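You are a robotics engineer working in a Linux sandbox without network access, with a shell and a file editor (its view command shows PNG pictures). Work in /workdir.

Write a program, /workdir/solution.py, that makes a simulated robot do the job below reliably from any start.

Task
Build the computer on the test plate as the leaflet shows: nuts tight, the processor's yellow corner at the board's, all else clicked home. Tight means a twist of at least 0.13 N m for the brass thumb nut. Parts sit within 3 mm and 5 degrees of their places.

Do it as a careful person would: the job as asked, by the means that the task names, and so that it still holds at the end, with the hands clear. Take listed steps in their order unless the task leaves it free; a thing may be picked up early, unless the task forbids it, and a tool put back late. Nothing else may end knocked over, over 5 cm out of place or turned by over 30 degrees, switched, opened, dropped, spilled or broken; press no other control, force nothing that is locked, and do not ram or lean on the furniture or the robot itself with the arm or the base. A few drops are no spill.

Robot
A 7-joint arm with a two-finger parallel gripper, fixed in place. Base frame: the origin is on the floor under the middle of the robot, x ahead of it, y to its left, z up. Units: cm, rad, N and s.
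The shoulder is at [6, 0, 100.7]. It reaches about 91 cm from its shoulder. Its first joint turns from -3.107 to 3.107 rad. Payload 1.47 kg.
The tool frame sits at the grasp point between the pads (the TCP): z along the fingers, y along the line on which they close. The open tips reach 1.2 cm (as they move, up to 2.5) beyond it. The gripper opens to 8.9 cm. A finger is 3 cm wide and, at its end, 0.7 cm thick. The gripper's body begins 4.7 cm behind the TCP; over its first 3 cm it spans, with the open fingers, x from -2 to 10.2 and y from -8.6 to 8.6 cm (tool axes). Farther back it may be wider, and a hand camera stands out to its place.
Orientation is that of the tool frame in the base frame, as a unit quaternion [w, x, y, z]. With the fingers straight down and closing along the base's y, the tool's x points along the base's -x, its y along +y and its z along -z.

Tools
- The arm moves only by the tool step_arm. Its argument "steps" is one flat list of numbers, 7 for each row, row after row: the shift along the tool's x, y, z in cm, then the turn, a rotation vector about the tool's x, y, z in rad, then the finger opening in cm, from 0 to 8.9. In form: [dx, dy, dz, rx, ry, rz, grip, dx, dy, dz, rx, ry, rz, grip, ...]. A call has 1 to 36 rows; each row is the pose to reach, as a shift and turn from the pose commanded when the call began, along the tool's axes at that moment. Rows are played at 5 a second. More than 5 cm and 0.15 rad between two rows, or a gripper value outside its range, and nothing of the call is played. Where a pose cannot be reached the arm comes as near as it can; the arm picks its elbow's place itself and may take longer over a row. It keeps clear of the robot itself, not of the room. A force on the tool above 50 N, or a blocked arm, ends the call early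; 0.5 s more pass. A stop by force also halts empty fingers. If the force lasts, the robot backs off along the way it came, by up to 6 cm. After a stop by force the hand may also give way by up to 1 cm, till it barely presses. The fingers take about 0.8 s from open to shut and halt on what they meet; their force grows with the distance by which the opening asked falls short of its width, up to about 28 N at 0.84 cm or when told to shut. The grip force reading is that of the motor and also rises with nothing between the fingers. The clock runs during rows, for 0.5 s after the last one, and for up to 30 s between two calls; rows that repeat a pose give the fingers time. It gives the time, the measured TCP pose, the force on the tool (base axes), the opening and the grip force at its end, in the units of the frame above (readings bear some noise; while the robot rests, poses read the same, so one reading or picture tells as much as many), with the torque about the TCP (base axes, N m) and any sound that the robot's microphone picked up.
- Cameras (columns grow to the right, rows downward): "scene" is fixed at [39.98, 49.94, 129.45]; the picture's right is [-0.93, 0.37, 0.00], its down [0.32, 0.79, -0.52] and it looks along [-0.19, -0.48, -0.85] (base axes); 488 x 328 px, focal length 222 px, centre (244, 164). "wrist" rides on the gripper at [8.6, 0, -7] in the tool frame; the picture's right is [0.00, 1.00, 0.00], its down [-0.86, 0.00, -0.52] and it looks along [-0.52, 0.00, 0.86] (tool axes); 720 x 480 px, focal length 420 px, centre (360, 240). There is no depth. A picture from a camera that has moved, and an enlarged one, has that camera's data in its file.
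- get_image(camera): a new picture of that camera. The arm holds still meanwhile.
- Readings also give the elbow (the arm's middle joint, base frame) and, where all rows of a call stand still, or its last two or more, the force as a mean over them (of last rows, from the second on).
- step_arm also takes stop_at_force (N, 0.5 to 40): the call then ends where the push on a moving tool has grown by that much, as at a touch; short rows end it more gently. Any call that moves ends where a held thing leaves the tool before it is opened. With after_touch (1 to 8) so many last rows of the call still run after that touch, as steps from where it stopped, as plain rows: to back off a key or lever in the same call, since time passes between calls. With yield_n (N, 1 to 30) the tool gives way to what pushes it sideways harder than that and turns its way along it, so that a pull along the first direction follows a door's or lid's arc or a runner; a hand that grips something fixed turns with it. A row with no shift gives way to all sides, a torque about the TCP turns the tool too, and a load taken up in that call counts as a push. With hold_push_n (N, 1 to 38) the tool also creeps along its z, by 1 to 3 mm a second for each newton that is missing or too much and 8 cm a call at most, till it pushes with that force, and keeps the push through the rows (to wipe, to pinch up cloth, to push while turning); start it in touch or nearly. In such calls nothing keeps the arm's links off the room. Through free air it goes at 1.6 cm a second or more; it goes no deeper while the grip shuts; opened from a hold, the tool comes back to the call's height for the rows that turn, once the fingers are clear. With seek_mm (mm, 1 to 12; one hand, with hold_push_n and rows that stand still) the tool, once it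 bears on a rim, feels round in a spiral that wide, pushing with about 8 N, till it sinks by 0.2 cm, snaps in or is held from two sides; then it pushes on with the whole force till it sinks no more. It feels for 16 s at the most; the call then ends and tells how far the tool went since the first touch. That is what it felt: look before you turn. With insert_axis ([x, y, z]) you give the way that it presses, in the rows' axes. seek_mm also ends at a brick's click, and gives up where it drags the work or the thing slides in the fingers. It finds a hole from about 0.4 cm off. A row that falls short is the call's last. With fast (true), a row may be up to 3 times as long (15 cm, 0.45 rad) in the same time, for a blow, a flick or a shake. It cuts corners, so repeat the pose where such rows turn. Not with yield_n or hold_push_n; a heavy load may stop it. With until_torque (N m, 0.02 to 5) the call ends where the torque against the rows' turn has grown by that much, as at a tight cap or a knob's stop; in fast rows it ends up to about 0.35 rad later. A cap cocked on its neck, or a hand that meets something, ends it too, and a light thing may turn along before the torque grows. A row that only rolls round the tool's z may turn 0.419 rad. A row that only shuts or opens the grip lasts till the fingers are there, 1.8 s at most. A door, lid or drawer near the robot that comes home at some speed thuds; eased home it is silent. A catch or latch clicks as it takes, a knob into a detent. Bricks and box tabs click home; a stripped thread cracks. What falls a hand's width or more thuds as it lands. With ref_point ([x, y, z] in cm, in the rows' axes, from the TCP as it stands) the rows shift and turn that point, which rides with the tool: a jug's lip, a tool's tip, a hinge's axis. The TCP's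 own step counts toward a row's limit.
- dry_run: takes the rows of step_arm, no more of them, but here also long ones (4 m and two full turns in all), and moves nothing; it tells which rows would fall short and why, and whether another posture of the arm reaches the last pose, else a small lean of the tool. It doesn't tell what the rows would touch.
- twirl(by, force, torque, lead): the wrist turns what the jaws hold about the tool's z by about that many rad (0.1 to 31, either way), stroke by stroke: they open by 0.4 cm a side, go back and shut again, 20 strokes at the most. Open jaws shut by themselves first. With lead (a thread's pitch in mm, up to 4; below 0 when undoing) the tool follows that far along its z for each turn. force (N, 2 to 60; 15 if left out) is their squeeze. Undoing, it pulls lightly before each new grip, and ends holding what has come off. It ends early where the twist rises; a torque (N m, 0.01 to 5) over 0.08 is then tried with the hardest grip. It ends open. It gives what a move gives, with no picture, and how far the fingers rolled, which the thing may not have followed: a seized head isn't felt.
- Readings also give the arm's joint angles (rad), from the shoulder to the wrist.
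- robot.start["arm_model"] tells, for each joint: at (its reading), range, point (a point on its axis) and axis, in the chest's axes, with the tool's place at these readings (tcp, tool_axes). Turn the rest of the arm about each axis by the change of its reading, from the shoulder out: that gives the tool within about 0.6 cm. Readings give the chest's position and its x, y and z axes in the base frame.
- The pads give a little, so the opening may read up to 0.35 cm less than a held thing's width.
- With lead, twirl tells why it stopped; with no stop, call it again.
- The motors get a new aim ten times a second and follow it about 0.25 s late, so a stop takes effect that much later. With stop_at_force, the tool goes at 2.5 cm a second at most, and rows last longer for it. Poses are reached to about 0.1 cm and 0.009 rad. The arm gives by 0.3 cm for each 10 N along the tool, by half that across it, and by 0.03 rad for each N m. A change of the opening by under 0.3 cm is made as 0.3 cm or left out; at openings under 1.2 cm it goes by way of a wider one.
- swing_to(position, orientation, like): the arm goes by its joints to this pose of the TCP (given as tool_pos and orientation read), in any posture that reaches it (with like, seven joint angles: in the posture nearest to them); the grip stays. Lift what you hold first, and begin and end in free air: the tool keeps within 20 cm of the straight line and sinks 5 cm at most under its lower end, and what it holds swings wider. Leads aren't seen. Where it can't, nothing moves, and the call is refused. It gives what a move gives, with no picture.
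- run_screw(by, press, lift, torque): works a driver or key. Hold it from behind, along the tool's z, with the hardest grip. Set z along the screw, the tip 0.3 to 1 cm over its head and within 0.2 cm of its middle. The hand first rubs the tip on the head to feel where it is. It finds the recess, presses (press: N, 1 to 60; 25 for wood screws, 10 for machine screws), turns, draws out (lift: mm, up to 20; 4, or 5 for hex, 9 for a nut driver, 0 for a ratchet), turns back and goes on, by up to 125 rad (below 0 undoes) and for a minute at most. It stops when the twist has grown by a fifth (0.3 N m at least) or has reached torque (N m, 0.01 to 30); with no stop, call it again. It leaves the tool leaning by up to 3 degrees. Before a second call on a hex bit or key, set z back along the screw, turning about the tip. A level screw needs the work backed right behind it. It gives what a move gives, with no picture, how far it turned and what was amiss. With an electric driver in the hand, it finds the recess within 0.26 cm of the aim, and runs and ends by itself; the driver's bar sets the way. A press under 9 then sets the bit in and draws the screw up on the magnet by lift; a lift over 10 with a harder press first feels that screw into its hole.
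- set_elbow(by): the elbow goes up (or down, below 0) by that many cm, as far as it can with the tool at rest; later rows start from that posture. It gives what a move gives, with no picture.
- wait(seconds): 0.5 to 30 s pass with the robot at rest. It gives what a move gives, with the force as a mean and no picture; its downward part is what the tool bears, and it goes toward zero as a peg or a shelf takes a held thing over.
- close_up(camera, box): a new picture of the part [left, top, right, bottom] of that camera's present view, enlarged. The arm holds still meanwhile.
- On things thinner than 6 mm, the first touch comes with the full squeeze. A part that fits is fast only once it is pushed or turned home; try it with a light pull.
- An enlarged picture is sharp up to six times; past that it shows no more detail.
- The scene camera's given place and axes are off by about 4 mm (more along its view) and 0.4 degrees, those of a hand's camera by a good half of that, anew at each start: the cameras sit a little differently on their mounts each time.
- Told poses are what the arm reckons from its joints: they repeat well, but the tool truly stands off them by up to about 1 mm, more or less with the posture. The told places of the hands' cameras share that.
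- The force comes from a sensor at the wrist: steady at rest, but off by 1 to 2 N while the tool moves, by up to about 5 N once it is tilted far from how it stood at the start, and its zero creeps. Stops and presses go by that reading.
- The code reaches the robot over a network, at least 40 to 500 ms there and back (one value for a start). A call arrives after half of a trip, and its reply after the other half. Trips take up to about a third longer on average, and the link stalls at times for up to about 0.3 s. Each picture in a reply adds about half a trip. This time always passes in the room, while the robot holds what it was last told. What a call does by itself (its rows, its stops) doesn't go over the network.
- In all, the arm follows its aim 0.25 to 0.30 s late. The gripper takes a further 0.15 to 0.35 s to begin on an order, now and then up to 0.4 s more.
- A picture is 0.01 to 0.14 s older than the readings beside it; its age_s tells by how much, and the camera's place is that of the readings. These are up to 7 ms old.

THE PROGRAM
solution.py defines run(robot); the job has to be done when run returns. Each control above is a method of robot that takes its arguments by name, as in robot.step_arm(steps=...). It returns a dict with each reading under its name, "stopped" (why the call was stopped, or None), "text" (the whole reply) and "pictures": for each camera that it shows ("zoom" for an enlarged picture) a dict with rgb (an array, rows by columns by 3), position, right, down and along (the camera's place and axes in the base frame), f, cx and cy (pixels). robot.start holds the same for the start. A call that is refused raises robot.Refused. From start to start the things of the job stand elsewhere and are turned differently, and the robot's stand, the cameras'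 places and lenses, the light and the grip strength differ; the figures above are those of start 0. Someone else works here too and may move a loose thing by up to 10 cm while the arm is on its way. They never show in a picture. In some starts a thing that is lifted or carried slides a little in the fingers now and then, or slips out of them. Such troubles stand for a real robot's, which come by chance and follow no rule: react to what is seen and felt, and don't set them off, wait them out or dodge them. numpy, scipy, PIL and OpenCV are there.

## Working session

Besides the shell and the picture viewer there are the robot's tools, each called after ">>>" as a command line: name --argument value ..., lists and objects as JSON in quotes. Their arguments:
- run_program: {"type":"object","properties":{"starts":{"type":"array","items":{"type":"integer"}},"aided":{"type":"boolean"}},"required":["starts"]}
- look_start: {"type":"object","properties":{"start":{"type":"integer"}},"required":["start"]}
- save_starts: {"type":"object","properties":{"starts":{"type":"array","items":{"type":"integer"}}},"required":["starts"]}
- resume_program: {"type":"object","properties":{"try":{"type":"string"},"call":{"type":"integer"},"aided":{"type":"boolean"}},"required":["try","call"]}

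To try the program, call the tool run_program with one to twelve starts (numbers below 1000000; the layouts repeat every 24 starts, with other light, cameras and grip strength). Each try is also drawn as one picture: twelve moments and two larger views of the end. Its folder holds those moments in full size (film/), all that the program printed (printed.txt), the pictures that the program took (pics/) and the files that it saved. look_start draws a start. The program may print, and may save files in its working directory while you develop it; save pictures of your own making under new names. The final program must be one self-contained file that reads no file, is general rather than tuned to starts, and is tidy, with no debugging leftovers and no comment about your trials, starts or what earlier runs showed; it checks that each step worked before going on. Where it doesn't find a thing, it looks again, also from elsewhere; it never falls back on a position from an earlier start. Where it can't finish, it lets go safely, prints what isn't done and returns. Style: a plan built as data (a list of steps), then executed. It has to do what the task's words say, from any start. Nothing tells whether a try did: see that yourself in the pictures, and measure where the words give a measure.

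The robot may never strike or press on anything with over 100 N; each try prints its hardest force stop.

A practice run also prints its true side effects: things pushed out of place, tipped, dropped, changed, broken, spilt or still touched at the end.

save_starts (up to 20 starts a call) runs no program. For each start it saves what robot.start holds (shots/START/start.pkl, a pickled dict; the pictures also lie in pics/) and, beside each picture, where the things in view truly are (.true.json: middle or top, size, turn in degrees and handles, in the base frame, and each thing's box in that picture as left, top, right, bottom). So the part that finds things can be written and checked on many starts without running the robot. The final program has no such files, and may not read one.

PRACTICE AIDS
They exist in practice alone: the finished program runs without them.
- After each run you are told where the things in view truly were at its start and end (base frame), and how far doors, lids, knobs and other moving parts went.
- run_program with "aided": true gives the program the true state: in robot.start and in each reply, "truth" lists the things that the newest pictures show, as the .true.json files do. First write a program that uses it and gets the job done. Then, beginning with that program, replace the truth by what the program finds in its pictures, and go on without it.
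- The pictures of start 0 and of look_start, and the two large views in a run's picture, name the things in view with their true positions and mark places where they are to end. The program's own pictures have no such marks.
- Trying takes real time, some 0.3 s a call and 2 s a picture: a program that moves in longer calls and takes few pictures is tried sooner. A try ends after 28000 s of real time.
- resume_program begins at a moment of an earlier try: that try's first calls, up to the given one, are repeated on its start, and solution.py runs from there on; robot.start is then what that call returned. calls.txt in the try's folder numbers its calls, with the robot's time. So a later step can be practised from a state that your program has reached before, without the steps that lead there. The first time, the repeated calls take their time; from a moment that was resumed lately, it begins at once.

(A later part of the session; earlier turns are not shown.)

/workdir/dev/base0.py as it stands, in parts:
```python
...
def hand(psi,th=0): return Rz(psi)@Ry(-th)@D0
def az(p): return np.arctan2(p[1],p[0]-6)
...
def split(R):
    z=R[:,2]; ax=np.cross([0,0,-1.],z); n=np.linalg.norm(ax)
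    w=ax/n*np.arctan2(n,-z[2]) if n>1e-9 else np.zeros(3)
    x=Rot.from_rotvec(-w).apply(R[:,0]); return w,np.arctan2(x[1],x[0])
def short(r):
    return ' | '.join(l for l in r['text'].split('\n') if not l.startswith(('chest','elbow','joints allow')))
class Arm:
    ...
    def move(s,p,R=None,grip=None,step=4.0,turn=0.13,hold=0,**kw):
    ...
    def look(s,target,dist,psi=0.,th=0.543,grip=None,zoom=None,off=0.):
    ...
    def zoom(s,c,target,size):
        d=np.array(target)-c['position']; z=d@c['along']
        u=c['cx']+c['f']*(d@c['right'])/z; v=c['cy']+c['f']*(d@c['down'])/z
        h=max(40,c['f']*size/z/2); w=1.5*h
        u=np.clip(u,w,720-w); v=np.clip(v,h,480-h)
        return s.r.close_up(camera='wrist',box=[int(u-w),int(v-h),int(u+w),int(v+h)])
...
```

View /workdir/view/a.png

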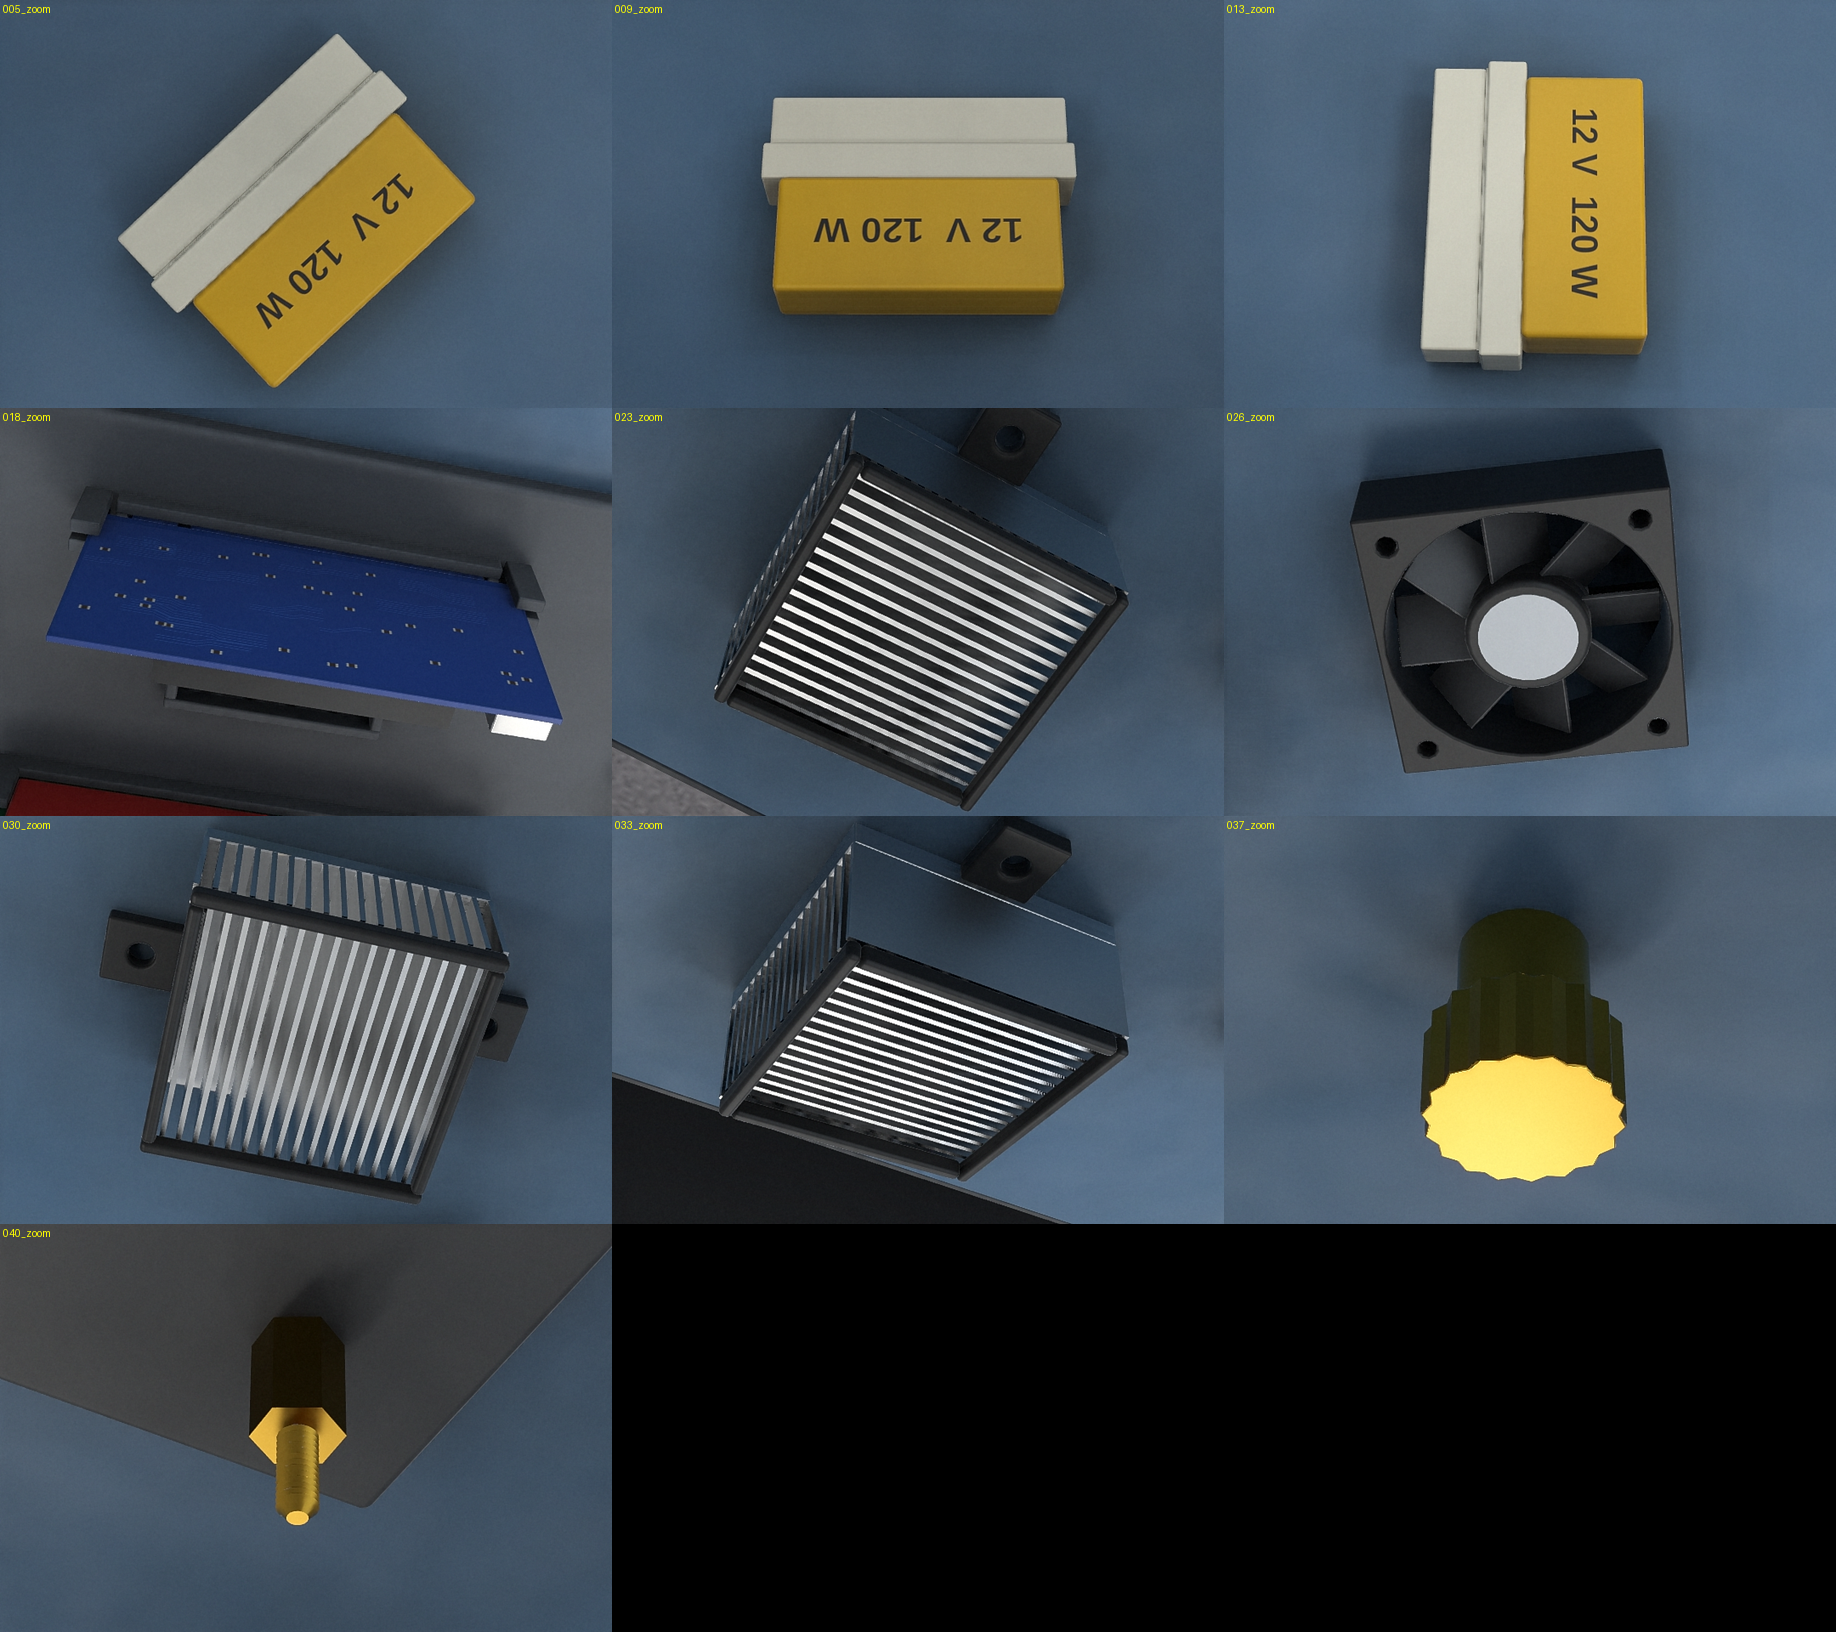

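```bash
cd /workdir && cat > dev/e4.py <<'EOF'
def run(robot):
    t0=time.time()
    A=Arm(robot)
    A.move([50,30,100],hand(0.5,0.5))
    B=np.array([56,58,76.7]); a=az(B)
    def multi(r,pts,size):
        c=r['pictures']['wrist']
        for p in pts: A.zoom(c,p,size)
    Q=[B+[dx,dy,0] for dx in(-4.5,4.5) for dy in(-5,5)]
    for d,psi,th in [(26,a,0.55),(24,a-0.7,0.9),(24,a+0.45,0.9),(24,a,1.25),(22,a-0.4,0.3)]:
        r=A.look(B,d,psi=psi,th=th); print(short(A.last))
        multi(r,Q,11)
    r=A.look(B+[-6,-6,-1],30,psi=a,th=1.85)
    A.zoom(r['pictures']['wrist'],B+[0,0,-1],10)
    A.move([50,40,95],hand(0.5,0.5))
    print(time.time()-t0, A.last['time'])
EOF
sed -i 's/    r=A.look(B+\[-6,-6,-1\],30,psi=a,th=1.85)/    r=A.look(B+[0,0,4],30,psi=a,th=1.75)/' dev/e4.py
cat dev/base0.py dev/e4.py > solution.py
```

```text
(no output)
```

>>> run_program --starts '[10]'

```text
start 10: the program ran to its end; ended at 32 s after 35 calls; force stops 0; side effects: none; picture: runs/007_start10/film.png
truly, at the start (base frame, cm): test plate middle [51.3, 30.0, 75.5], turned -89.0 degrees; motherboard middle [56.0, 57.6, 78.1], turned -94.0 degrees; processor middle [53.8, -3.9, 76.0], turned -95.0 degrees; brass thumb nut middle [36.3, 35.9, 75.0], turned -144.0 degrees; brass thumb nut middle [33.5, 32.0, 75.0], turned -98.0 degrees; brass thumb nut middle [35.5, 20.1, 75.0], turned -39.0 degrees; brass thumb nut middle [46.9, 11.2, 75.0], turned 87.0 degrees; coin cell middle [59.7, -4.4, 76.0], turned -95.0 degrees; heat sink middle [36.5, 8.9, 75.5], turned 70.0 degrees; processor fan middle [35.6, -7.7, 74.7], turned -21.0 degrees; red memory module middle [54.0, 7.2, 76.4], turned -95.0 degrees; red memory module middle [58.0, 6.8, 76.4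], turned -95.0 degrees; yellow power module middle [45.2, -1.4, 74.6], turned 29.0 degrees; purple licence dongle middle [65.4, -4.9, 76.9], turned -95.0 degrees; blue graphics card middle [66.0, 6.1, 77.7], turned 175.0 degrees; relay middle [37.1, -19.9, 75.1], turned -87.0 degrees
truly, at the end (base frame, cm): test plate middle [51.3, 30.0, 75.5], turned -89.0 degrees; motherboard middle [56.0, 57.6, 78.1], turned -94.0 degrees; processor middle [53.8, -3.9, 76.0], turned -95.0 degrees; brass thumb nut middle [36.3, 35.9, 75.0], turned -144.0 degrees; brass thumb nut middle [33.5, 32.0, 75.0], turned -98.0 degrees; brass thumb nut middle [35.5, 20.1, 75.0], turned -39.0 degrees; heat sink middle [36.5, 8.9, 75.5], turned 70.0 degrees; processor fan middle [35.6, -7.7, 74.7], turned -21.0 degrees; red memory module middle [54.0, 7.2, 76.4], turned -95.0 degrees; red memory module middle [58.0, 6.8, 76.4], turned -95.0 degrees; yellow power module middle [45.2, -1.4, 74.6], turned 29.0 degrees; blue graphics card middle [66.0, 6.1, 77.7], turned 175.0 degrees; leaflet middle [84.7, 34.6, 87.3], turned -97.0 degrees; parts holder middle [59.9, 3.4, 75.3], turned -95.0 degrees
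look [53.489 55.087 92.237] 54.0
time: 10.1 | tool_pos: [53.52, 55.05, 92.22] | orientation: [-0.112, 0.874, 0.402, 0.248] | ft_force: [0.1, -0.7, 0.2] | wrist_torque: [0.09, 0.03, 0.03] | finger_gap: 8.89 | grasp_force: 0.0 | joint angles: [0.367, 0.693, 0.618, 1.539, -0.693, 0.527, 0.421]
look [47.862 56.692 88.102] 51.4
time: 13.4 | tool_pos: [47.84, 56.72, 88.08] | orientation: [-0.036, 0.897, 0.071, 0.434] | ft_force: [-0.5, -0.6, 0.6] | wrist_torque: [-0.01, 0.03, 0.09] | finger_gap: 8.89 | grasp_force: 0.0 | joint angles: [0.993, 0.648, 0.106, 1.609, -1.347, 0.744, 1.904]
look [53.869 50.038 88.102] 47.2
time: 18.1 | tool_pos: [53.92, 50.05, 88.06] | orientation: [-0.264, 0.714, 0.55, 0.345] | ft_force: [-0.4, -0.4, 0.2] | wrist_torque: [0.06, 0.0, -0.05] | finger_gap: 8.89 | grasp_force: 0.1 | joint angles: [-0.202, 1.038, 1.031, 1.806, -1.07, 0.091, -0.021]
look [48.392 49.174 84.584] 42.1
time: 21.0 | tool_pos: [48.39, 49.19, 84.58] | orientation: [-0.244, 0.737, 0.336, 0.533] | ft_force: [-0.4, -0.6, 0.3] | wrist_torque: [-0.01, 0.04, 0.03] | finger_gap: 8.89 | grasp_force: 0.1 | joint angles: [0.845, 0.808, 0.021, 2.136, 0.009, -1.056, -0.017]
look [55.241 57.625 88.823] 62.6
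time: 24.5 | tool_pos: [55.2, 57.67, 88.77] | orientation: [-0.034, 0.963, 0.225, 0.144] | ft_force: [-0.4, -0.4, 0.2] | wrist_torque: [0.05, -0.03, 0.02] | finger_gap: 8.89 | grasp_force: 0.0 | joint angles: [1.089, 0.984, -0.393, 0.925, 0.236, 1.005, 0.349]
look [43.194 43.145 84.17 ] 34.1
STOP time: 28.6 | tool_pos: [44.51, 44.96, 85.09] | orientation: [-0.302, 0.653, 0.282, 0.635] | ft_force: [-0.3, -0.4, -0.1] | wrist_torque: [0.0, 0.01, 0.04] | finger_gap: 8.89 | grasp_force: 0.1 | joint angles: [0.883, 0.998, -0.016, 2.166, 0.021, -1.583, 0.051] | the forearm leant on something, up to 22 N | stops so far: 1 | stopped in row 14: the arm was blocked; the commanded pose is now the measured one
36.8983039855957 31.6
```

```bash
cd /workdir; ls runs/007*/pics | grep png | tr '\n' ' '; cut -c1-330 runs/007*/printed.txt
```

```text
000_scene.png 000_wrist.png 004_wrist.png 005_zoom.png 006_zoom.png 007_zoom.png 008_zoom.png 011_wrist.png 012_zoom.png 013_zoom.png 014_zoom.png 015_zoom.png 017_wrist.png 018_zoom.png 019_zoom.png 020_zoom.png 022_zoom.png 024_wrist.png 025_zoom.png 026_zoom.png 027_zoom.png 028_zoom.png 031_wrist.png 032_zoom.png 033_zoom.png 034_zoom.png 035_zoom.png 037_wrist.png 038_zoom.png look [53.489 55.087 92.237] 54.0
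time: 10.1 | tool_pos: [53.52, 55.05, 92.22] | orientation: [-0.112, 0.874, 0.402, 0.248] | ft_force: [0.1, -0.7, 0.2] | wrist_torque: [0.09, 0.03, 0.03] | finger_gap: 8.89 | grasp_force: 0.0 | joint angles: [0.367, 0.693, 0.618, 1.539, -0.693, 0.527, 0.421]
look [47.862 56.692 88.102] 51.4
time: 13.4 | tool_pos: [47.84, 56.72, 88.08] | orientation: [-0.036, 0.897, 0.071, 0.434] | ft_force: [-0.5, -0.6, 0.6] | wrist_torque: [-0.01, 0.03, 0.09] | finger_gap: 8.89 | grasp_force: 0.0 | joint angles: [0.993, 0.648, 0.106, 1.609, -1.347, 0.744, 1.904]
look [53.869 50.038 88.102] 47.2
time: 18.1 | tool_pos: [53.92, 50.05, 88.06] | orientation: [-0.264, 0.714, 0.55, 0.345] | ft_force: [-0.4, -0.4, 0.2] | wrist_torque: [0.06, 0.0, -0.05] | finger_gap: 8.89 | grasp_force: 0.1 | joint angles: [-0.202, 1.038, 1.031, 1.806, -1.07, 0.091, -0.021]
look [48.392 49.174 84.584] 42.1
time: 21.0 | tool_pos: [48.39, 49.19, 84.58] | orientation: [-0.244, 0.737, 0.336, 0.533] | ft_force: [-0.4, -0.6, 0.3] | wrist_torque: [-0.01, 0.04, 0.03] | finger_gap: 8.89 | grasp_force: 0.1 | joint angles: [0.845, 0.808, 0.021, 2.136, 0.009, -1.056, -0.017]
look [55.241 57.625 88.823] 62.6
time: 24.5 | tool_pos: [55.2, 57.67, 88.77] | orientation: [-0.034, 0.963, 0.225, 0.144] | ft_force: [-0.4, -0.4, 0.2] | wrist_torque: [0.05, -0.03, 0.02] | finger_gap: 8.89 | grasp_force: 0.0 | joint angles: [1.089, 0.984, -0.393, 0.925, 0.236, 1.005, 0.349]
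look [43.194 43.145 84.17 ] 34.1
STOP time: 28.6 | tool_pos: [44.51, 44.96, 85.09] | orientation: [-0.302, 0.653, 0.282, 0.635] | ft_force: [-0.3, -0.4, -0.1] | wrist_torque: [0.0, 0.01, 0.04] | finger_gap: 8.89 | grasp_force: 0.1 | joint angles: [0.883, 0.998, -0.016, 2.166, 0.021, -1.583, 0.051] | the forearm leant on something, up to 22 N | stops so far: 1 |
36.8983039855957 31.6
```

```bash
cd /workdir && cat > dev/tools.py <<'EOF'
import numpy as np, json, glob, cv2
from PIL import Image
from scipy.spatial.transform import Rotation as Rot
np.set_printoptions(precision=3, suppress=True, linewidth=160)
def rundir(run): return sorted(glob.glob(f'/workdir/runs/{run}*'))[-1]
def load(run,n,kind='*'):
    f=[f for f in sorted(glob.glob(f'{rundir(run)}/pics/{n:03d}_{kind}.png'))][-1]
    c=json.load(open(f[:-4]+'.json'))
    for k in('position','right','down','along'): c[k]=np.array(c[k],float)
    c['rgb']=np.array(Image.open(f).convert('RGB')); c['n']=n
    return c
def nums(run,kind='*'): return sorted(set(int(f.split('/')[-1].split('_')[0]) for f in glob.glob(f'{rundir(run)}/pics/*_{kind}.png')))
def camR(c):
    M=np.array([c['right'],c['down'],c['along']]).T
    u,s,v=np.linalg.svd(M); return u@v
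def save(name,ims,cols=2):
    if not isinstance(ims,list): ims=[ims]
    h=max(i.shape[0] for i in ims); w=max(i.shape[1] for i in ims); cols=min(cols,len(ims))
    M=np.zeros((h*((len(ims)+cols-1)//cols),w*cols,3),np.uint8)
    for k,i in enumerate(ims):
        if i.ndim==2: i=np.dstack([i]*3)
        M[h*(k//cols):h*(k//cols)+i.shape[0],w*(k%cols):w*(k%cols)+i.shape[1]]=np.clip(i,0,255)
    Image.fromarray(M).save(f'/workdir/view/{name}.png')
EOF
cat > dev/ba1.py <<'EOF'
from tools import *
from scipy.optimize import least_squares
run='007'
groups=[[4,5,6,7,8],[11,12,13,14,15],[17,18,19,20,22],[24,25,26,27,28],[31,32,33,34,35]]
C=[load(run,n) for g in groups for n in g]; G=[i for i,g in enumerate(groups) for n in g]
for c in C[:5]: print({k:v for k,v in c.items() if k!='rgb'})
B=np.array([56,57.6,76.66]); Rb=Rot.from_euler('z',-94,degrees=True).as_matrix()
S=50
def ortho(c,z=0):
    xs=(np.arange(23*S)+.5)/S-11.5; ys=10.5-(np.arange(21*S)+.5)/S
    X,Y=np.meshgrid(xs,ys); P=np.stack([X,Y,0*X+z],-1)@Rb.T+B
    q=(P-c['position'])@camR(c)
    u=c['cx']+c['f']*q[...,0]/q[...,2]-.5; v=c['cy']+c['f']*q[...,1]/q[...,2]-.5
    return cv2.remap(c['rgb'],u.astype('f'),v.astype('f'),cv2.INTER_LINEAR)
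ims=[]
for g in range(5):
    O=None
    for c,k in zip(C,G):
        if k!=g: continue
        o=ortho(c); m=cv2.erode((o.sum(2)>0).astype('uint8'),np.ones((5,5)))>0
        O=o if O is None else np.where(m[...,None],o,O)
    ims.append(O)
save('a',[cv2.resize(i,None,fx=.55,fy=.55,interpolation=cv2.INTER_AREA) for i in ims],3)
O=ims[0].copy()
for k in range(-11,12):
    cv2.putText(O,str(k),(int((k+11.5)*S)-8,14),0,.45,(255,255,0),1); cv2.putText(O,str(k),(2,int((10.5-k)*S)+4),0,.45,(255,255,0),1)
    for j in range(-10,11): cv2.circle(O,(int((k+11.5)*S),int((10.5-j)*S)),1,(255,0,255),-1)
save('b',O)
EOF
cd dev && python3 ba1.py
```

```text
{'position': array([ 55.79,  57.76, 102.69]), 'right': array([ 0.757, -0.653,  0.002]), 'down': array([-0.653, -0.757, -0.007]), 'along': array([ 0.006,  0.004, -1.   ]), 'f': 420.1, 'cx': 360.0, 'cy': 240.0, 'age_s': 0.03, 'n': 4}
{'position': array([ 55.78,  57.78, 102.66]), 'right': array([ 0.757, -0.653,  0.002]), 'down': array([-0.653, -0.757, -0.007]), 'along': array([ 0.006,  0.004, -1.   ]), 'f': 1132.9, 'cx': 369.4, 'cy': -45.8, 'age_s': 0.03, 'n': 5}
{'position': array([ 55.78,  57.78, 102.65]), 'right': array([ 0.757, -0.653,  0.002]), 'down': array([-0.653, -0.757, -0.007]), 'along': array([ 0.006,  0.004, -1.   ]), 'f': 1132.9, 'cx': 655.3, 'cy': 285.8, 'age_s': 0.029, 'n': 6}
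{'position': array([ 55.77,  57.79, 102.64]), 'right': array([ 0.757, -0.653,  0.002]), 'down': array([-0.653, -0.757, -0.007]), 'along': array([ 0.006,  0.004, -1.   ]), 'f': 1132.9, 'cx': 72.8, 'cy': 210.3, 'age_s': 0.039, 'n': 7}
{'position': array([ 55.77,  57.79, 102.64]), 'right': array([ 0.757, -0.653,  0.002]), 'down': array([-0.653, -0.757, -0.006]), 'along': array([ 0.006,  0.004, -1.   ]), 'f': 1137.2, 'cx': 357.3, 'cy': 541.8, 'age_s': 0.029, 'n': 8}
```

View /workdir/view/b.png

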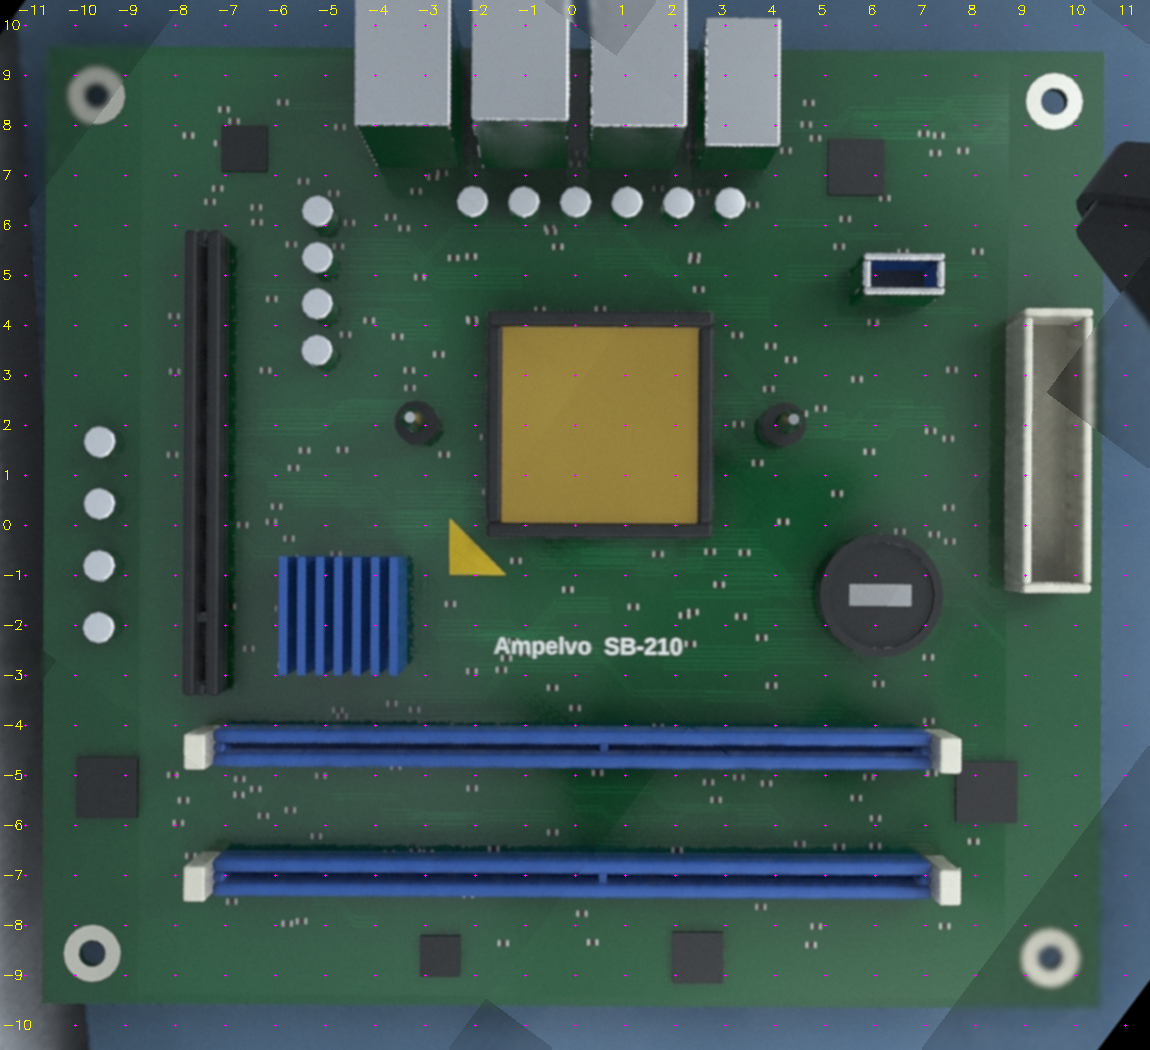

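```bash
cd /workdir && cat > dev/eng0.py <<'EOF'
"""first edge engine + offline dimension fitter"""
from tools import *
from scipy.optimize import least_squares
def cue_image(rgb,cue):
    f=cv2.GaussianBlur(rgb.astype(np.float32),(0,0),0.7); r,g,b=f[...,0],f[...,1],f[...,2]; s=r+g+b+30
    return {'light':lambda:(r+g+b)/400,'dark':lambda:-(r+g+b)/400,'red':lambda:(r-g)/s*2,'blue':lambda:(b-r/2-g/2)/s*3,
            'yellow':lambda:(r+g-2*b)/s*1.5,'green':lambda:(2*g-r-b)/s*2,'purple':lambda:(r+b-2*g)/s*2,'any':lambda:(r+g+b)/400}[cue]()
def seg(a,b,A,B,I,cue,n):
    a,b=np.array(a,float),np.array(b,float); t=(np.arange(n)+.5)/n*.8+.1 if n>1 else np.array([.5])
    T=(b-a)/np.linalg.norm(b-a)
    return [(a+(b-a)*k,T,np.array(A,float),np.array(B,float),np.array(I,float),cue) for k in t]
def poly(pts,cue,n=8,normal=(0,0,1),sides=None):
    pts=np.array(pts,float); c=pts.mean(0); out=[]
    for i,(a,b) in enumerate(zip(pts,np.roll(pts,-1,0))):
        if sides is not None and i not in sides: continue
        I=np.cross(normal,b-a); I/=np.linalg.norm(I); I*=np.sign(I@(c-a))
        out+=seg(a,b,normal,(0,0,0),I,cue,n)
    return out
def rect(x,y,z,w,h,cue,n=8,sides=None): return poly([(x-w/2,y-h/2,z),(x+w/2,y-h/2,z),(x+w/2,y+h/2,z),(x-w/2,y+h/2,z)],cue,n,sides=sides)
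def disc(x,y,z,r,cue,n=20):
    return [(np.array([x+r*np.cos(a),y+r*np.sin(a),z]),np.array([-np.sin(a),np.cos(a),0]),np.array([0,0,1.]),np.zeros(3),-np.array([np.cos(a),np.sin(a),0]),cue) for a in np.arange(n)*2*np.pi/n]
def block(lo,hi,cue,n=8):
    out=[]; E=np.eye(3); L=np.array([lo,hi],float)
    for k in range(3):
        i,j=(k+1)%3,(k+2)%3
        for si in(0,1):
            for sj in(0,1):
                a=np.zeros(3); a[i]=L[si,i]; a[j]=L[sj,j]; b=a.copy(); a[k]=L[0,k]; b[k]=L[1,k]
                A=E[i]*(2*si-1); B=E[j]*(2*sj-1); out+=seg(a,b,A,B,-(A+B),cue,n)
    return out
def drum(x,y,z0,z1,r,cue,n=32):
    out=[]; d=np.pi/n
    U=lambda a:np.array([np.cos(a),np.sin(a),0])
    for a in np.arange(n)*2*d:
        c=np.array([x,y,0])+r*U(a)
        for z,s in((z0,-1),(z1,1)): out.append((c+[0,0,z],U(a+np.pi/2),U(a),np.array([0,0,s*1.]),-U(a)-[0,0,s],cue))
        out+=seg(c+[0,0,z0],c+[0,0,z1],U(a-d),U(a+d),-U(a),cue,6)
    return out
def pack(L): return [np.array([s[k] for s in L]) for k in range(6)]
def proj(c,P):
    q=(P-c['o'])@c['R']; return c['f']*q[:,:2]/q[:,2:]+[c['cx']-.5,c['cy']-.5],q[:,2]
def hidden(P,o,boxes):
    h=np.zeros(len(P),bool); d=o-P; d/=np.linalg.norm(d,axis=1,keepdims=True); d=np.where(abs(d)<1e-9,1e-9,d)
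    for lo,hi in boxes:
        a=(np.array(lo)+.02-P)/d; b=(np.array(hi)-.02-P)/d
        t0=np.minimum(a,b).max(1); t1=np.maximum(a,b).min(1); h|=(t1>np.maximum(t0,0.05))
    return h
def match(c,M,R,t,reach,boxes=(),thr=0.012):
    """reach in cm; returns idx, uv found, normals"""
    P,T,A,B,I,cue=M; o=R.T@(c['o']-t); v=o-P; v/=np.linalg.norm(v,axis=1,keepdims=True)
    ok=((A*v).sum(1)>0)!=((B*v).sum(1)>0)
    W=P@R.T+t; uv,z=proj(c,W); H,Wd=c['rgb'].shape[:2]
    ok&=(uv[:,0]>6)&(uv[:,0]<Wd-6)&(uv[:,1]>6)&(uv[:,1]<H-6)&(z>0)&~hidden(P,o,boxes)
    tt=proj(c,W+.01*T@R.T)[0]-uv; tt/=np.linalg.norm(tt,axis=1,keepdims=True)+1e-12; n=tt[:,::-1]*[1,-1]
    n*=np.sign(((proj(c,W+.01*I@R.T)[0]-uv)*n).sum(1))[:,None]
    idx=np.where(ok)[0]
    if not len(idx): return idx,uv[:0],n[:0],idx
    L=max(2,int(np.ceil(reach*c['f']/np.median(z[idx])))); s=np.arange(-L-1,L+2)
    G=np.zeros((len(idx),len(s)))
    for k in set(cue[idx]):
        if k not in c.setdefault('cues',{}): c['cues'][k]=cue_image(c['rgb'],k)
        m=cue[idx]==k; i=idx[m]
        for e in(-1.5,0,1.5):
            X=(uv[i]+e*tt[i])[:,None]+s[None,:,None]*n[i][:,None]
            G[m]+=cv2.remap(c['cues'][k],X[...,0].astype('f'),X[...,1].astype('f'),cv2.INTER_LINEAR,borderMode=cv2.BORDER_REPLICATE)/3
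    D=(G[:,2:]-G[:,:-2])/2; a=cue[idx]=='any'; D[a]=abs(D[a])
    k=(D*np.exp(-.5*(s[1:-1]/L)**2)).argmax(1); good=(k>0)&(k<2*L); k=np.clip(k,1,2*L-1); r=np.arange(len(k))
    good&=D[r,k]>thr
    den=D[r,k-1]-2*D[r,k]+D[r,k+1]; off=k-L+np.clip(.5*(D[r,k-1]-D[r,k+1])/np.minimum(den,-1e-9),-1,1)
    return idx[good],(uv[idx]+off[:,None]*n[idx])[good],n[idx][good],idx
def prep(c):
    c['o']=c['position'].copy(); c['R']=camR(c); c['o0']=c['o'].copy(); c['R0']=c['R'].copy(); return c
def draw(c,M,R,t,boxes=(),sc=1):
    im=cv2.resize(c['rgb'],None,fx=sc,fy=sc,interpolation=cv2.INTER_CUBIC)
    i,u,n,vis=match(c,M,R,t,.05,boxes); uv=proj(c,M[0]@R.T+t)[0]
    for k in vis: cv2.circle(im,tuple(int(x) for x in np.round(((uv[k]+.5)*sc-.5)*16)),14,(255,0,255) if k in i else (0,255,255),-1,cv2.LINE_AA,4)
    return im
def dimfit(views,build,par,free,R,t,reaches,groups=None,pose_sigma=None,cam_sigma=(.15,.005),verbose=True,mount=None):
    """build(par)->(samples,boxes). groups: per-view group id with own camera correction."""
    par=dict(par); ng=0 if groups is None else max(groups)+1; cam=np.zeros((ng,6)); ps=np.zeros(6); R0,t0=R,t
    pose_sigma=np.array([1,1,1,1,1,1.] if pose_sigma is None else pose_sigma); p0=np.array([par[k] for k in free])
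    def apply(x):
        p=dict(par); p.update(zip(free,x[:len(free)])); ps=x[len(free):len(free)+6]; cam=x[len(free)+6:].reshape(-1,6)
        if ng:
            for c,g in zip(views,groups):
                c['o']=c['o0']+c['R0']@cam[g,:3]; c['R']=c['R0']@Rot.from_rotvec(cam[g,3:]).as_matrix()
        return p,R0@Rot.from_rotvec(ps[3:]).as_matrix(),t0+R0@ps[:3],ps,cam
    x=np.r_[p0,ps,cam.ravel()]
    for reach in reaches:
        p,R,t,_,_=apply(x); S,boxes=build(p); M=pack(S); obs=[match(c,M,R,t,reach,boxes) for c in views]
        def res(x):
            p,R,t,ps,cam=apply(x); W=(pack(build(p)[0])[0] if (len(free) and not np.array_equal(x[:len(free)],xs)) else M[0])@R.T+t
            r=[((proj(c,W[i])[0]-u)*n).sum(1) for c,(i,u,n,_) in zip(views,obs)]
            return np.concatenate(r+[ps/pose_sigma*.3,(cam/np.repeat(cam_sigma,3)).ravel()*.5,(x[:len(free)]-p0)*1.0])
        xs=x[:len(free)].copy()
        sc=max(.5,reach*8)
        for it in range(4):
            r=res(x); J=np.array([(res(x+1e-5*e)-r)/1e-5 for e in np.eye(len(x))]).T if it==0 else J
            w=1/(1+(r/sc)**2); w[-(6+6*ng+len(free)):]=1
            x=x-np.linalg.solve(J.T@(J*w[:,None]),J.T@(w*r))
        r=res(x)[:-(6+6*ng+len(free))]
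        if verbose: print('reach',reach,'n',len(r),'med',np.median(abs(r)).round(3),'in1',(abs(r)<1).mean().round(2))
    p,R,t,ps,cam=apply(x)
    return p,R,t,cam
EOF
cat > dev/fitboard.py <<'EOF'
from eng0 import *
import pickle
run='007'
groups=[[4,5,6,7,8],[11,12,13,14,15],[17,18,19,20,22],[24,25,26,27,28],[31,32,33,34,35]]
C=[prep(load(run,n)) for g in groups for n in g]; G=[i for i,g in enumerate(groups) for n in g]
B=np.array([55.95,57.66,76.66]); Rb=Rot.from_euler('z',-94.3,degrees=True).as_matrix()
par=dict(hx=9.6,hy=8.6,rr=.56,rh=.25,ch=.75,cr=.3,c1y=6.28,c1x=.5,c2x=-5,c2y=4.75,c3x=-9.25,c3y=-.2,sx=.5,sy=2,sw=3.9,sz=.25,bw=21,bh=19,
 ly1=-4.3,ly2=-6.8,lx=7.15,lz=1.2,lw=.45,lh=.7,px=9.2,py=1.4,pz=1.1,pw=1.3,ph=5.4,ux=6.2,uy=4.8,uz=1.3,uw=1.55,uh=.78,kx=6,ky=-1.35,kz=.45,kw=1.2,kh=.45,tx=-2.5,ty=-1,ts=1.1)
def build(p):
    globals().update(p); S=[]
    for a in(-1,1):
        for b in(-1,1): S+=disc(a*hx,b*hy,0,rr,'light')+disc(a*hx,b*hy,0,rh,'dark',10)
    for k in range(6): S+=disc(c1x+k-2.5,c1y,ch,cr,'light',10)
    for k in range(4): S+=disc(c2x,c2y+.9*(k-1.5),ch,cr,'light',10)+disc(c3x,c3y+1.2*(k-1.5),ch,cr,'light',10)
    S+=rect(0,0,0,bw,bh,'green',25)
    for a in(-1,1):
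        for y in(ly1,ly2): S+=rect(a*lx,y,lz,lw,lh,'light',3)
    S+=rect(px,py,pz,pw,ph,'light',8)+rect(ux,uy,uz,uw,uh,'light',5)+rect(kx,ky,kz,kw,kh,'light',4)
    S+=poly([(tx,ty,0),(tx+ts,ty,0),(tx,ty+ts,0)],'yellow',6)
    return S,[((-4,7,0),(4,9.6,3))]
p,R,t,cam=dimfit(C,build,par,[],Rb,B,[.4,.25,.15],G)
print(cam)
free=[k for k in par if k not in('bw','sx','sy','sw','sz')]
p,R,t,cam=dimfit(C,build,par,free,R,t,[.2,.15,.1,.07,.05],G)
print({k:round(float(v),3) for k,v in p.items()}); print(t,Rot.from_matrix(R).as_euler('xyz',degrees=True)); print(cam*[1,1,1,57.3,57.3,57.3])
pickle.dump((C,G,R,t,p),open('/workdir/dev/board007.pkl','wb'))
M=pack(build(p)[0]); bx=build(p)[1]
for c in C:
    i,u,n,_=match(c,M,R,t,.05,bx); uv=proj(c,M[0][i]@R.T+t)[0]; r=((uv-u)*n).sum(1)
    d=(uv-[c['cx'],c['cy']])/c['f']; rr_=(d**2).sum(1); A=np.c_[n,(n*d).sum(1)*c['f'],(n*d).sum(1)*rr_*c['f'],np.ones(len(n))]; w=abs(r)<1.5
    if c['f']<500: print(c['n'],len(r),np.linalg.lstsq(A[w],r[w],rcond=None)[0].round(4))
save('a',[draw(C[k],M,R,t,bx) for k in(6,13,17,19)])
EOF
cd dev && time python3 fitboard.py
```

```text
reach 0.4 n 4985 med 0.91 in1 0.54
reach 0.25 n 4956 med 0.807 in1 0.59
reach 0.15 n 4910 med 0.748 in1 0.62
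[[ 0.027  0.057 -0.061 -0.001 -0.001 -0.   ]
 [-0.094  0.057  0.027  0.001  0.001  0.   ]
 [ 0.012 -0.083 -0.026 -0.003  0.001  0.001]
 [ 0.001  0.063  0.04   0.005 -0.     0.001]
 [ 0.078  0.016 -0.04  -0.005 -0.004 -0.002]]
reach 0.2 n 4866 med 0.295 in1 0.95
reach 0.15 n 4939 med 0.232 in1 0.97
reach 0.1 n 4936 med 0.22 in1 0.97
reach 0.07 n 4933 med 0.216 in1 0.97
reach 0.05 n 4933 med 0.215 in1 0.97
{'hx': 9.51, 'hy': 8.509, 'rr': 0.562, 'rh': 0.253, 'ch': 0.573, 'cr': 0.298, 'c1y': 6.305, 'c1x': 0.505, 'c2x': -4.997, 'c2y': 4.755, 'c3x': -9.201, 'c3y': -0.197, 'sx': 0.5, 'sy': 2.0, 'sw': 3.9, 'sz': 0.25, 'bw': 21.0, 'bh': 18.994, 'ly1': -4.3, 'ly2': -6.804, 'lx': 7.167, 'lz': 1.177, 'lw': 0.41, 'lh': 0.673, 'px': 9.211, 'py': 1.502, 'pz': 1.087, 'pw': 1.302, 'ph': 5.418, 'ux': 6.212, 'uy': 4.806, 'uz': 1.258, 'uw': 1.539, 'uh': 0.795, 'kx': 6.002, 'ky': -1.297, 'kz': 0.406, 'kw': 1.232, 'kh': 0.433, 'tx': -2.503, 'ty': -0.985, 'ts': 1.245}
[55.927 57.566 76.88 ] [ -0.023   0.13  -94.292]
[[ 0.038  0.051 -0.031 -0.036 -0.038 -0.006]
 [-0.073  0.021  0.017 -0.014  0.021  0.035]
 [ 0.037  0.004  0.012  0.022  0.062 -0.022]
 [ 0.008 -0.031  0.062  0.08   0.011  0.008]
 [ 0.002  0.074 -0.017 -0.09  -0.028 -0.03 ]]
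4 479 [-0.045 -0.088 -0.001  0.003  0.175]
11 440 [-0.11   0.013 -0.001  0.004  0.2  ]
17 439 [-0.043  0.014  0.     0.002  0.146]
24 429 [-0.033 -0.117  0.     0.002  0.153]
31 431 [-0.158 -0.022 -0.     0.001  0.177]
real	0m4.288s
user	0m4.475s
sys	0m0.603s
```

```bash
cd /workdir/dev && cat > fitboard2.py <<'EOF'
from eng0 import *
import pickle
C,G,R,t,_=pickle.load(open('board007.pkl','rb'))
Z=[c for c in C if c['f']>500]
def go(name,build,par,reaches=(.15,.1,.06,.04)):
    def b(p):
        globals().update(p); r=build(); return r if isinstance(r,tuple) else (r,[])
    p,_,_,_=dimfit(Z,b,par,list(par),R,t,reaches,None,[1e-4]*6,verbose=False)
    print(name,{k:round(float(v),2) for k,v in p.items()}); return b(p)[0]
S=[]
S+=go('gold',lambda:(rect(x,y,z,w,h,'yellow'),[((-1.7,-.2,0),(-1.45,4.2,.35)),((2.45,-.2,0),(2.7,4.2,.35)),((-1.7,-.2,0),(2.7,.05,.35)),((-1.7,3.95,0),(2.7,4.2,.35))]),dict(x=.5,y=2,z=.2,w=3.9,h=3.9))
S+=go('sockframe',lambda:[s for s in block((x-w/2,y-w/2,0),(x+w/2,y+w/2,z),'purple')],dict(x=.5,y=2,z=.35,w=4.4))
S+=go('ram',lambda:block((-7,y1-w/2,0),(7,y1+w/2,z),'blue',20)[:80]+block((-7,y2-w/2,0),(7,y2+w/2,z),'blue',20)[:80],dict(y1=-4.3,y2=-6.8,z=.7,w=.7))
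S+=go('pcie',lambda:block((x-w/2,y0,0),(x+w/2,y1,z),'purple',12),dict(x=-7.2,y0=-3.2,y1=5.7,z=.8,w=.75))
S+=go('chip',lambda:block((x-w/2,y-h/2,0),(x+w/2,y+h/2,z),'blue'),dict(x=-4.5,y=-1.7,z=1.2,w=2.3,h=2.2))
S+=go('coin',lambda:drum(x,y,0,z,r,'purple'),dict(x=6,y=-1.3,z=.6,r=1.2))
S+=go('pinbase',lambda:drum(x,y,0,z,r,'purple')+drum(x2,y,0,z,r,'purple'),dict(x=-3.1,x2=4.1,y=2,z=.7,r=.42))
S+=go('pintip',lambda:disc(x,y,z,r,'light',8)+disc(x2,y,z,r,'light',8),dict(x=-3.1,x2=4.1,y=2,z=1.7,r=.1))
for k,(x,z,w) in enumerate([(-3,3,1.7),(-1,3,1.7),(1,3,1.7),(3.1,1.7,1.4)]):
    S+=go('port',lambda:rect(x,y,z,w,h,'light'),dict(x=x,y=8.3,z=z,w=w,h=2.4),(.4,.3,.2,.1,.05))
S+=go('pwr',lambda:rect(9.2,1.5,z,w,h,'dark'),dict(z=1.1,w=1.05,h=5.1))
M=pack(S)
save('a',[draw(C[k],M,R,t) for k in(6,13,17,19)])
EOF
python3 fitboard2.py
```

```text
gold {'x': 0.5, 'y': 2.0, 'z': 0.36, 'w': 3.88, 'h': 3.88}
sockframe {'x': 0.5, 'y': 1.99, 'z': 0.49, 'w': 4.39}
ram {'y1': -4.3, 'y2': -6.8, 'z': 0.61, 'w': 0.78}
pcie {'x': -7.2, 'y0': -3.27, 'y1': 5.67, 'z': 0.72, 'w': 0.67}
chip {'x': -4.4, 'y': -1.7, 'z': 1.56, 'w': 2.23, 'h': 2.2}
coin {'x': 6.01, 'y': -1.3, 'z': 0.51, 'r': 1.19}
pinbase {'x': -3.05, 'x2': 4.05, 'y': 2.01, 'z': 0.77, 'r': 0.39}
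pintip {'x': -3.06, 'x2': 4.05, 'y': 2.01, 'z': 1.74, 'r': 0.1}
port {'x': -3.1, 'y': 8.3, 'z': 2.67, 'w': 1.71, 'h': 2.4}
port {'x': -1.0, 'y': 8.31, 'z': 2.97, 'w': 1.72, 'h': 2.4}
port {'x': 1.1, 'y': 8.31, 'z': 2.66, 'w': 1.71, 'h': 2.41}
port {'x': 3.1, 'y': 8.31, 'z': 1.57, 'w': 1.41, 'h': 2.41}
pwr {'z': 1.1, 'w': 1.0, 'h': 5.07}
```

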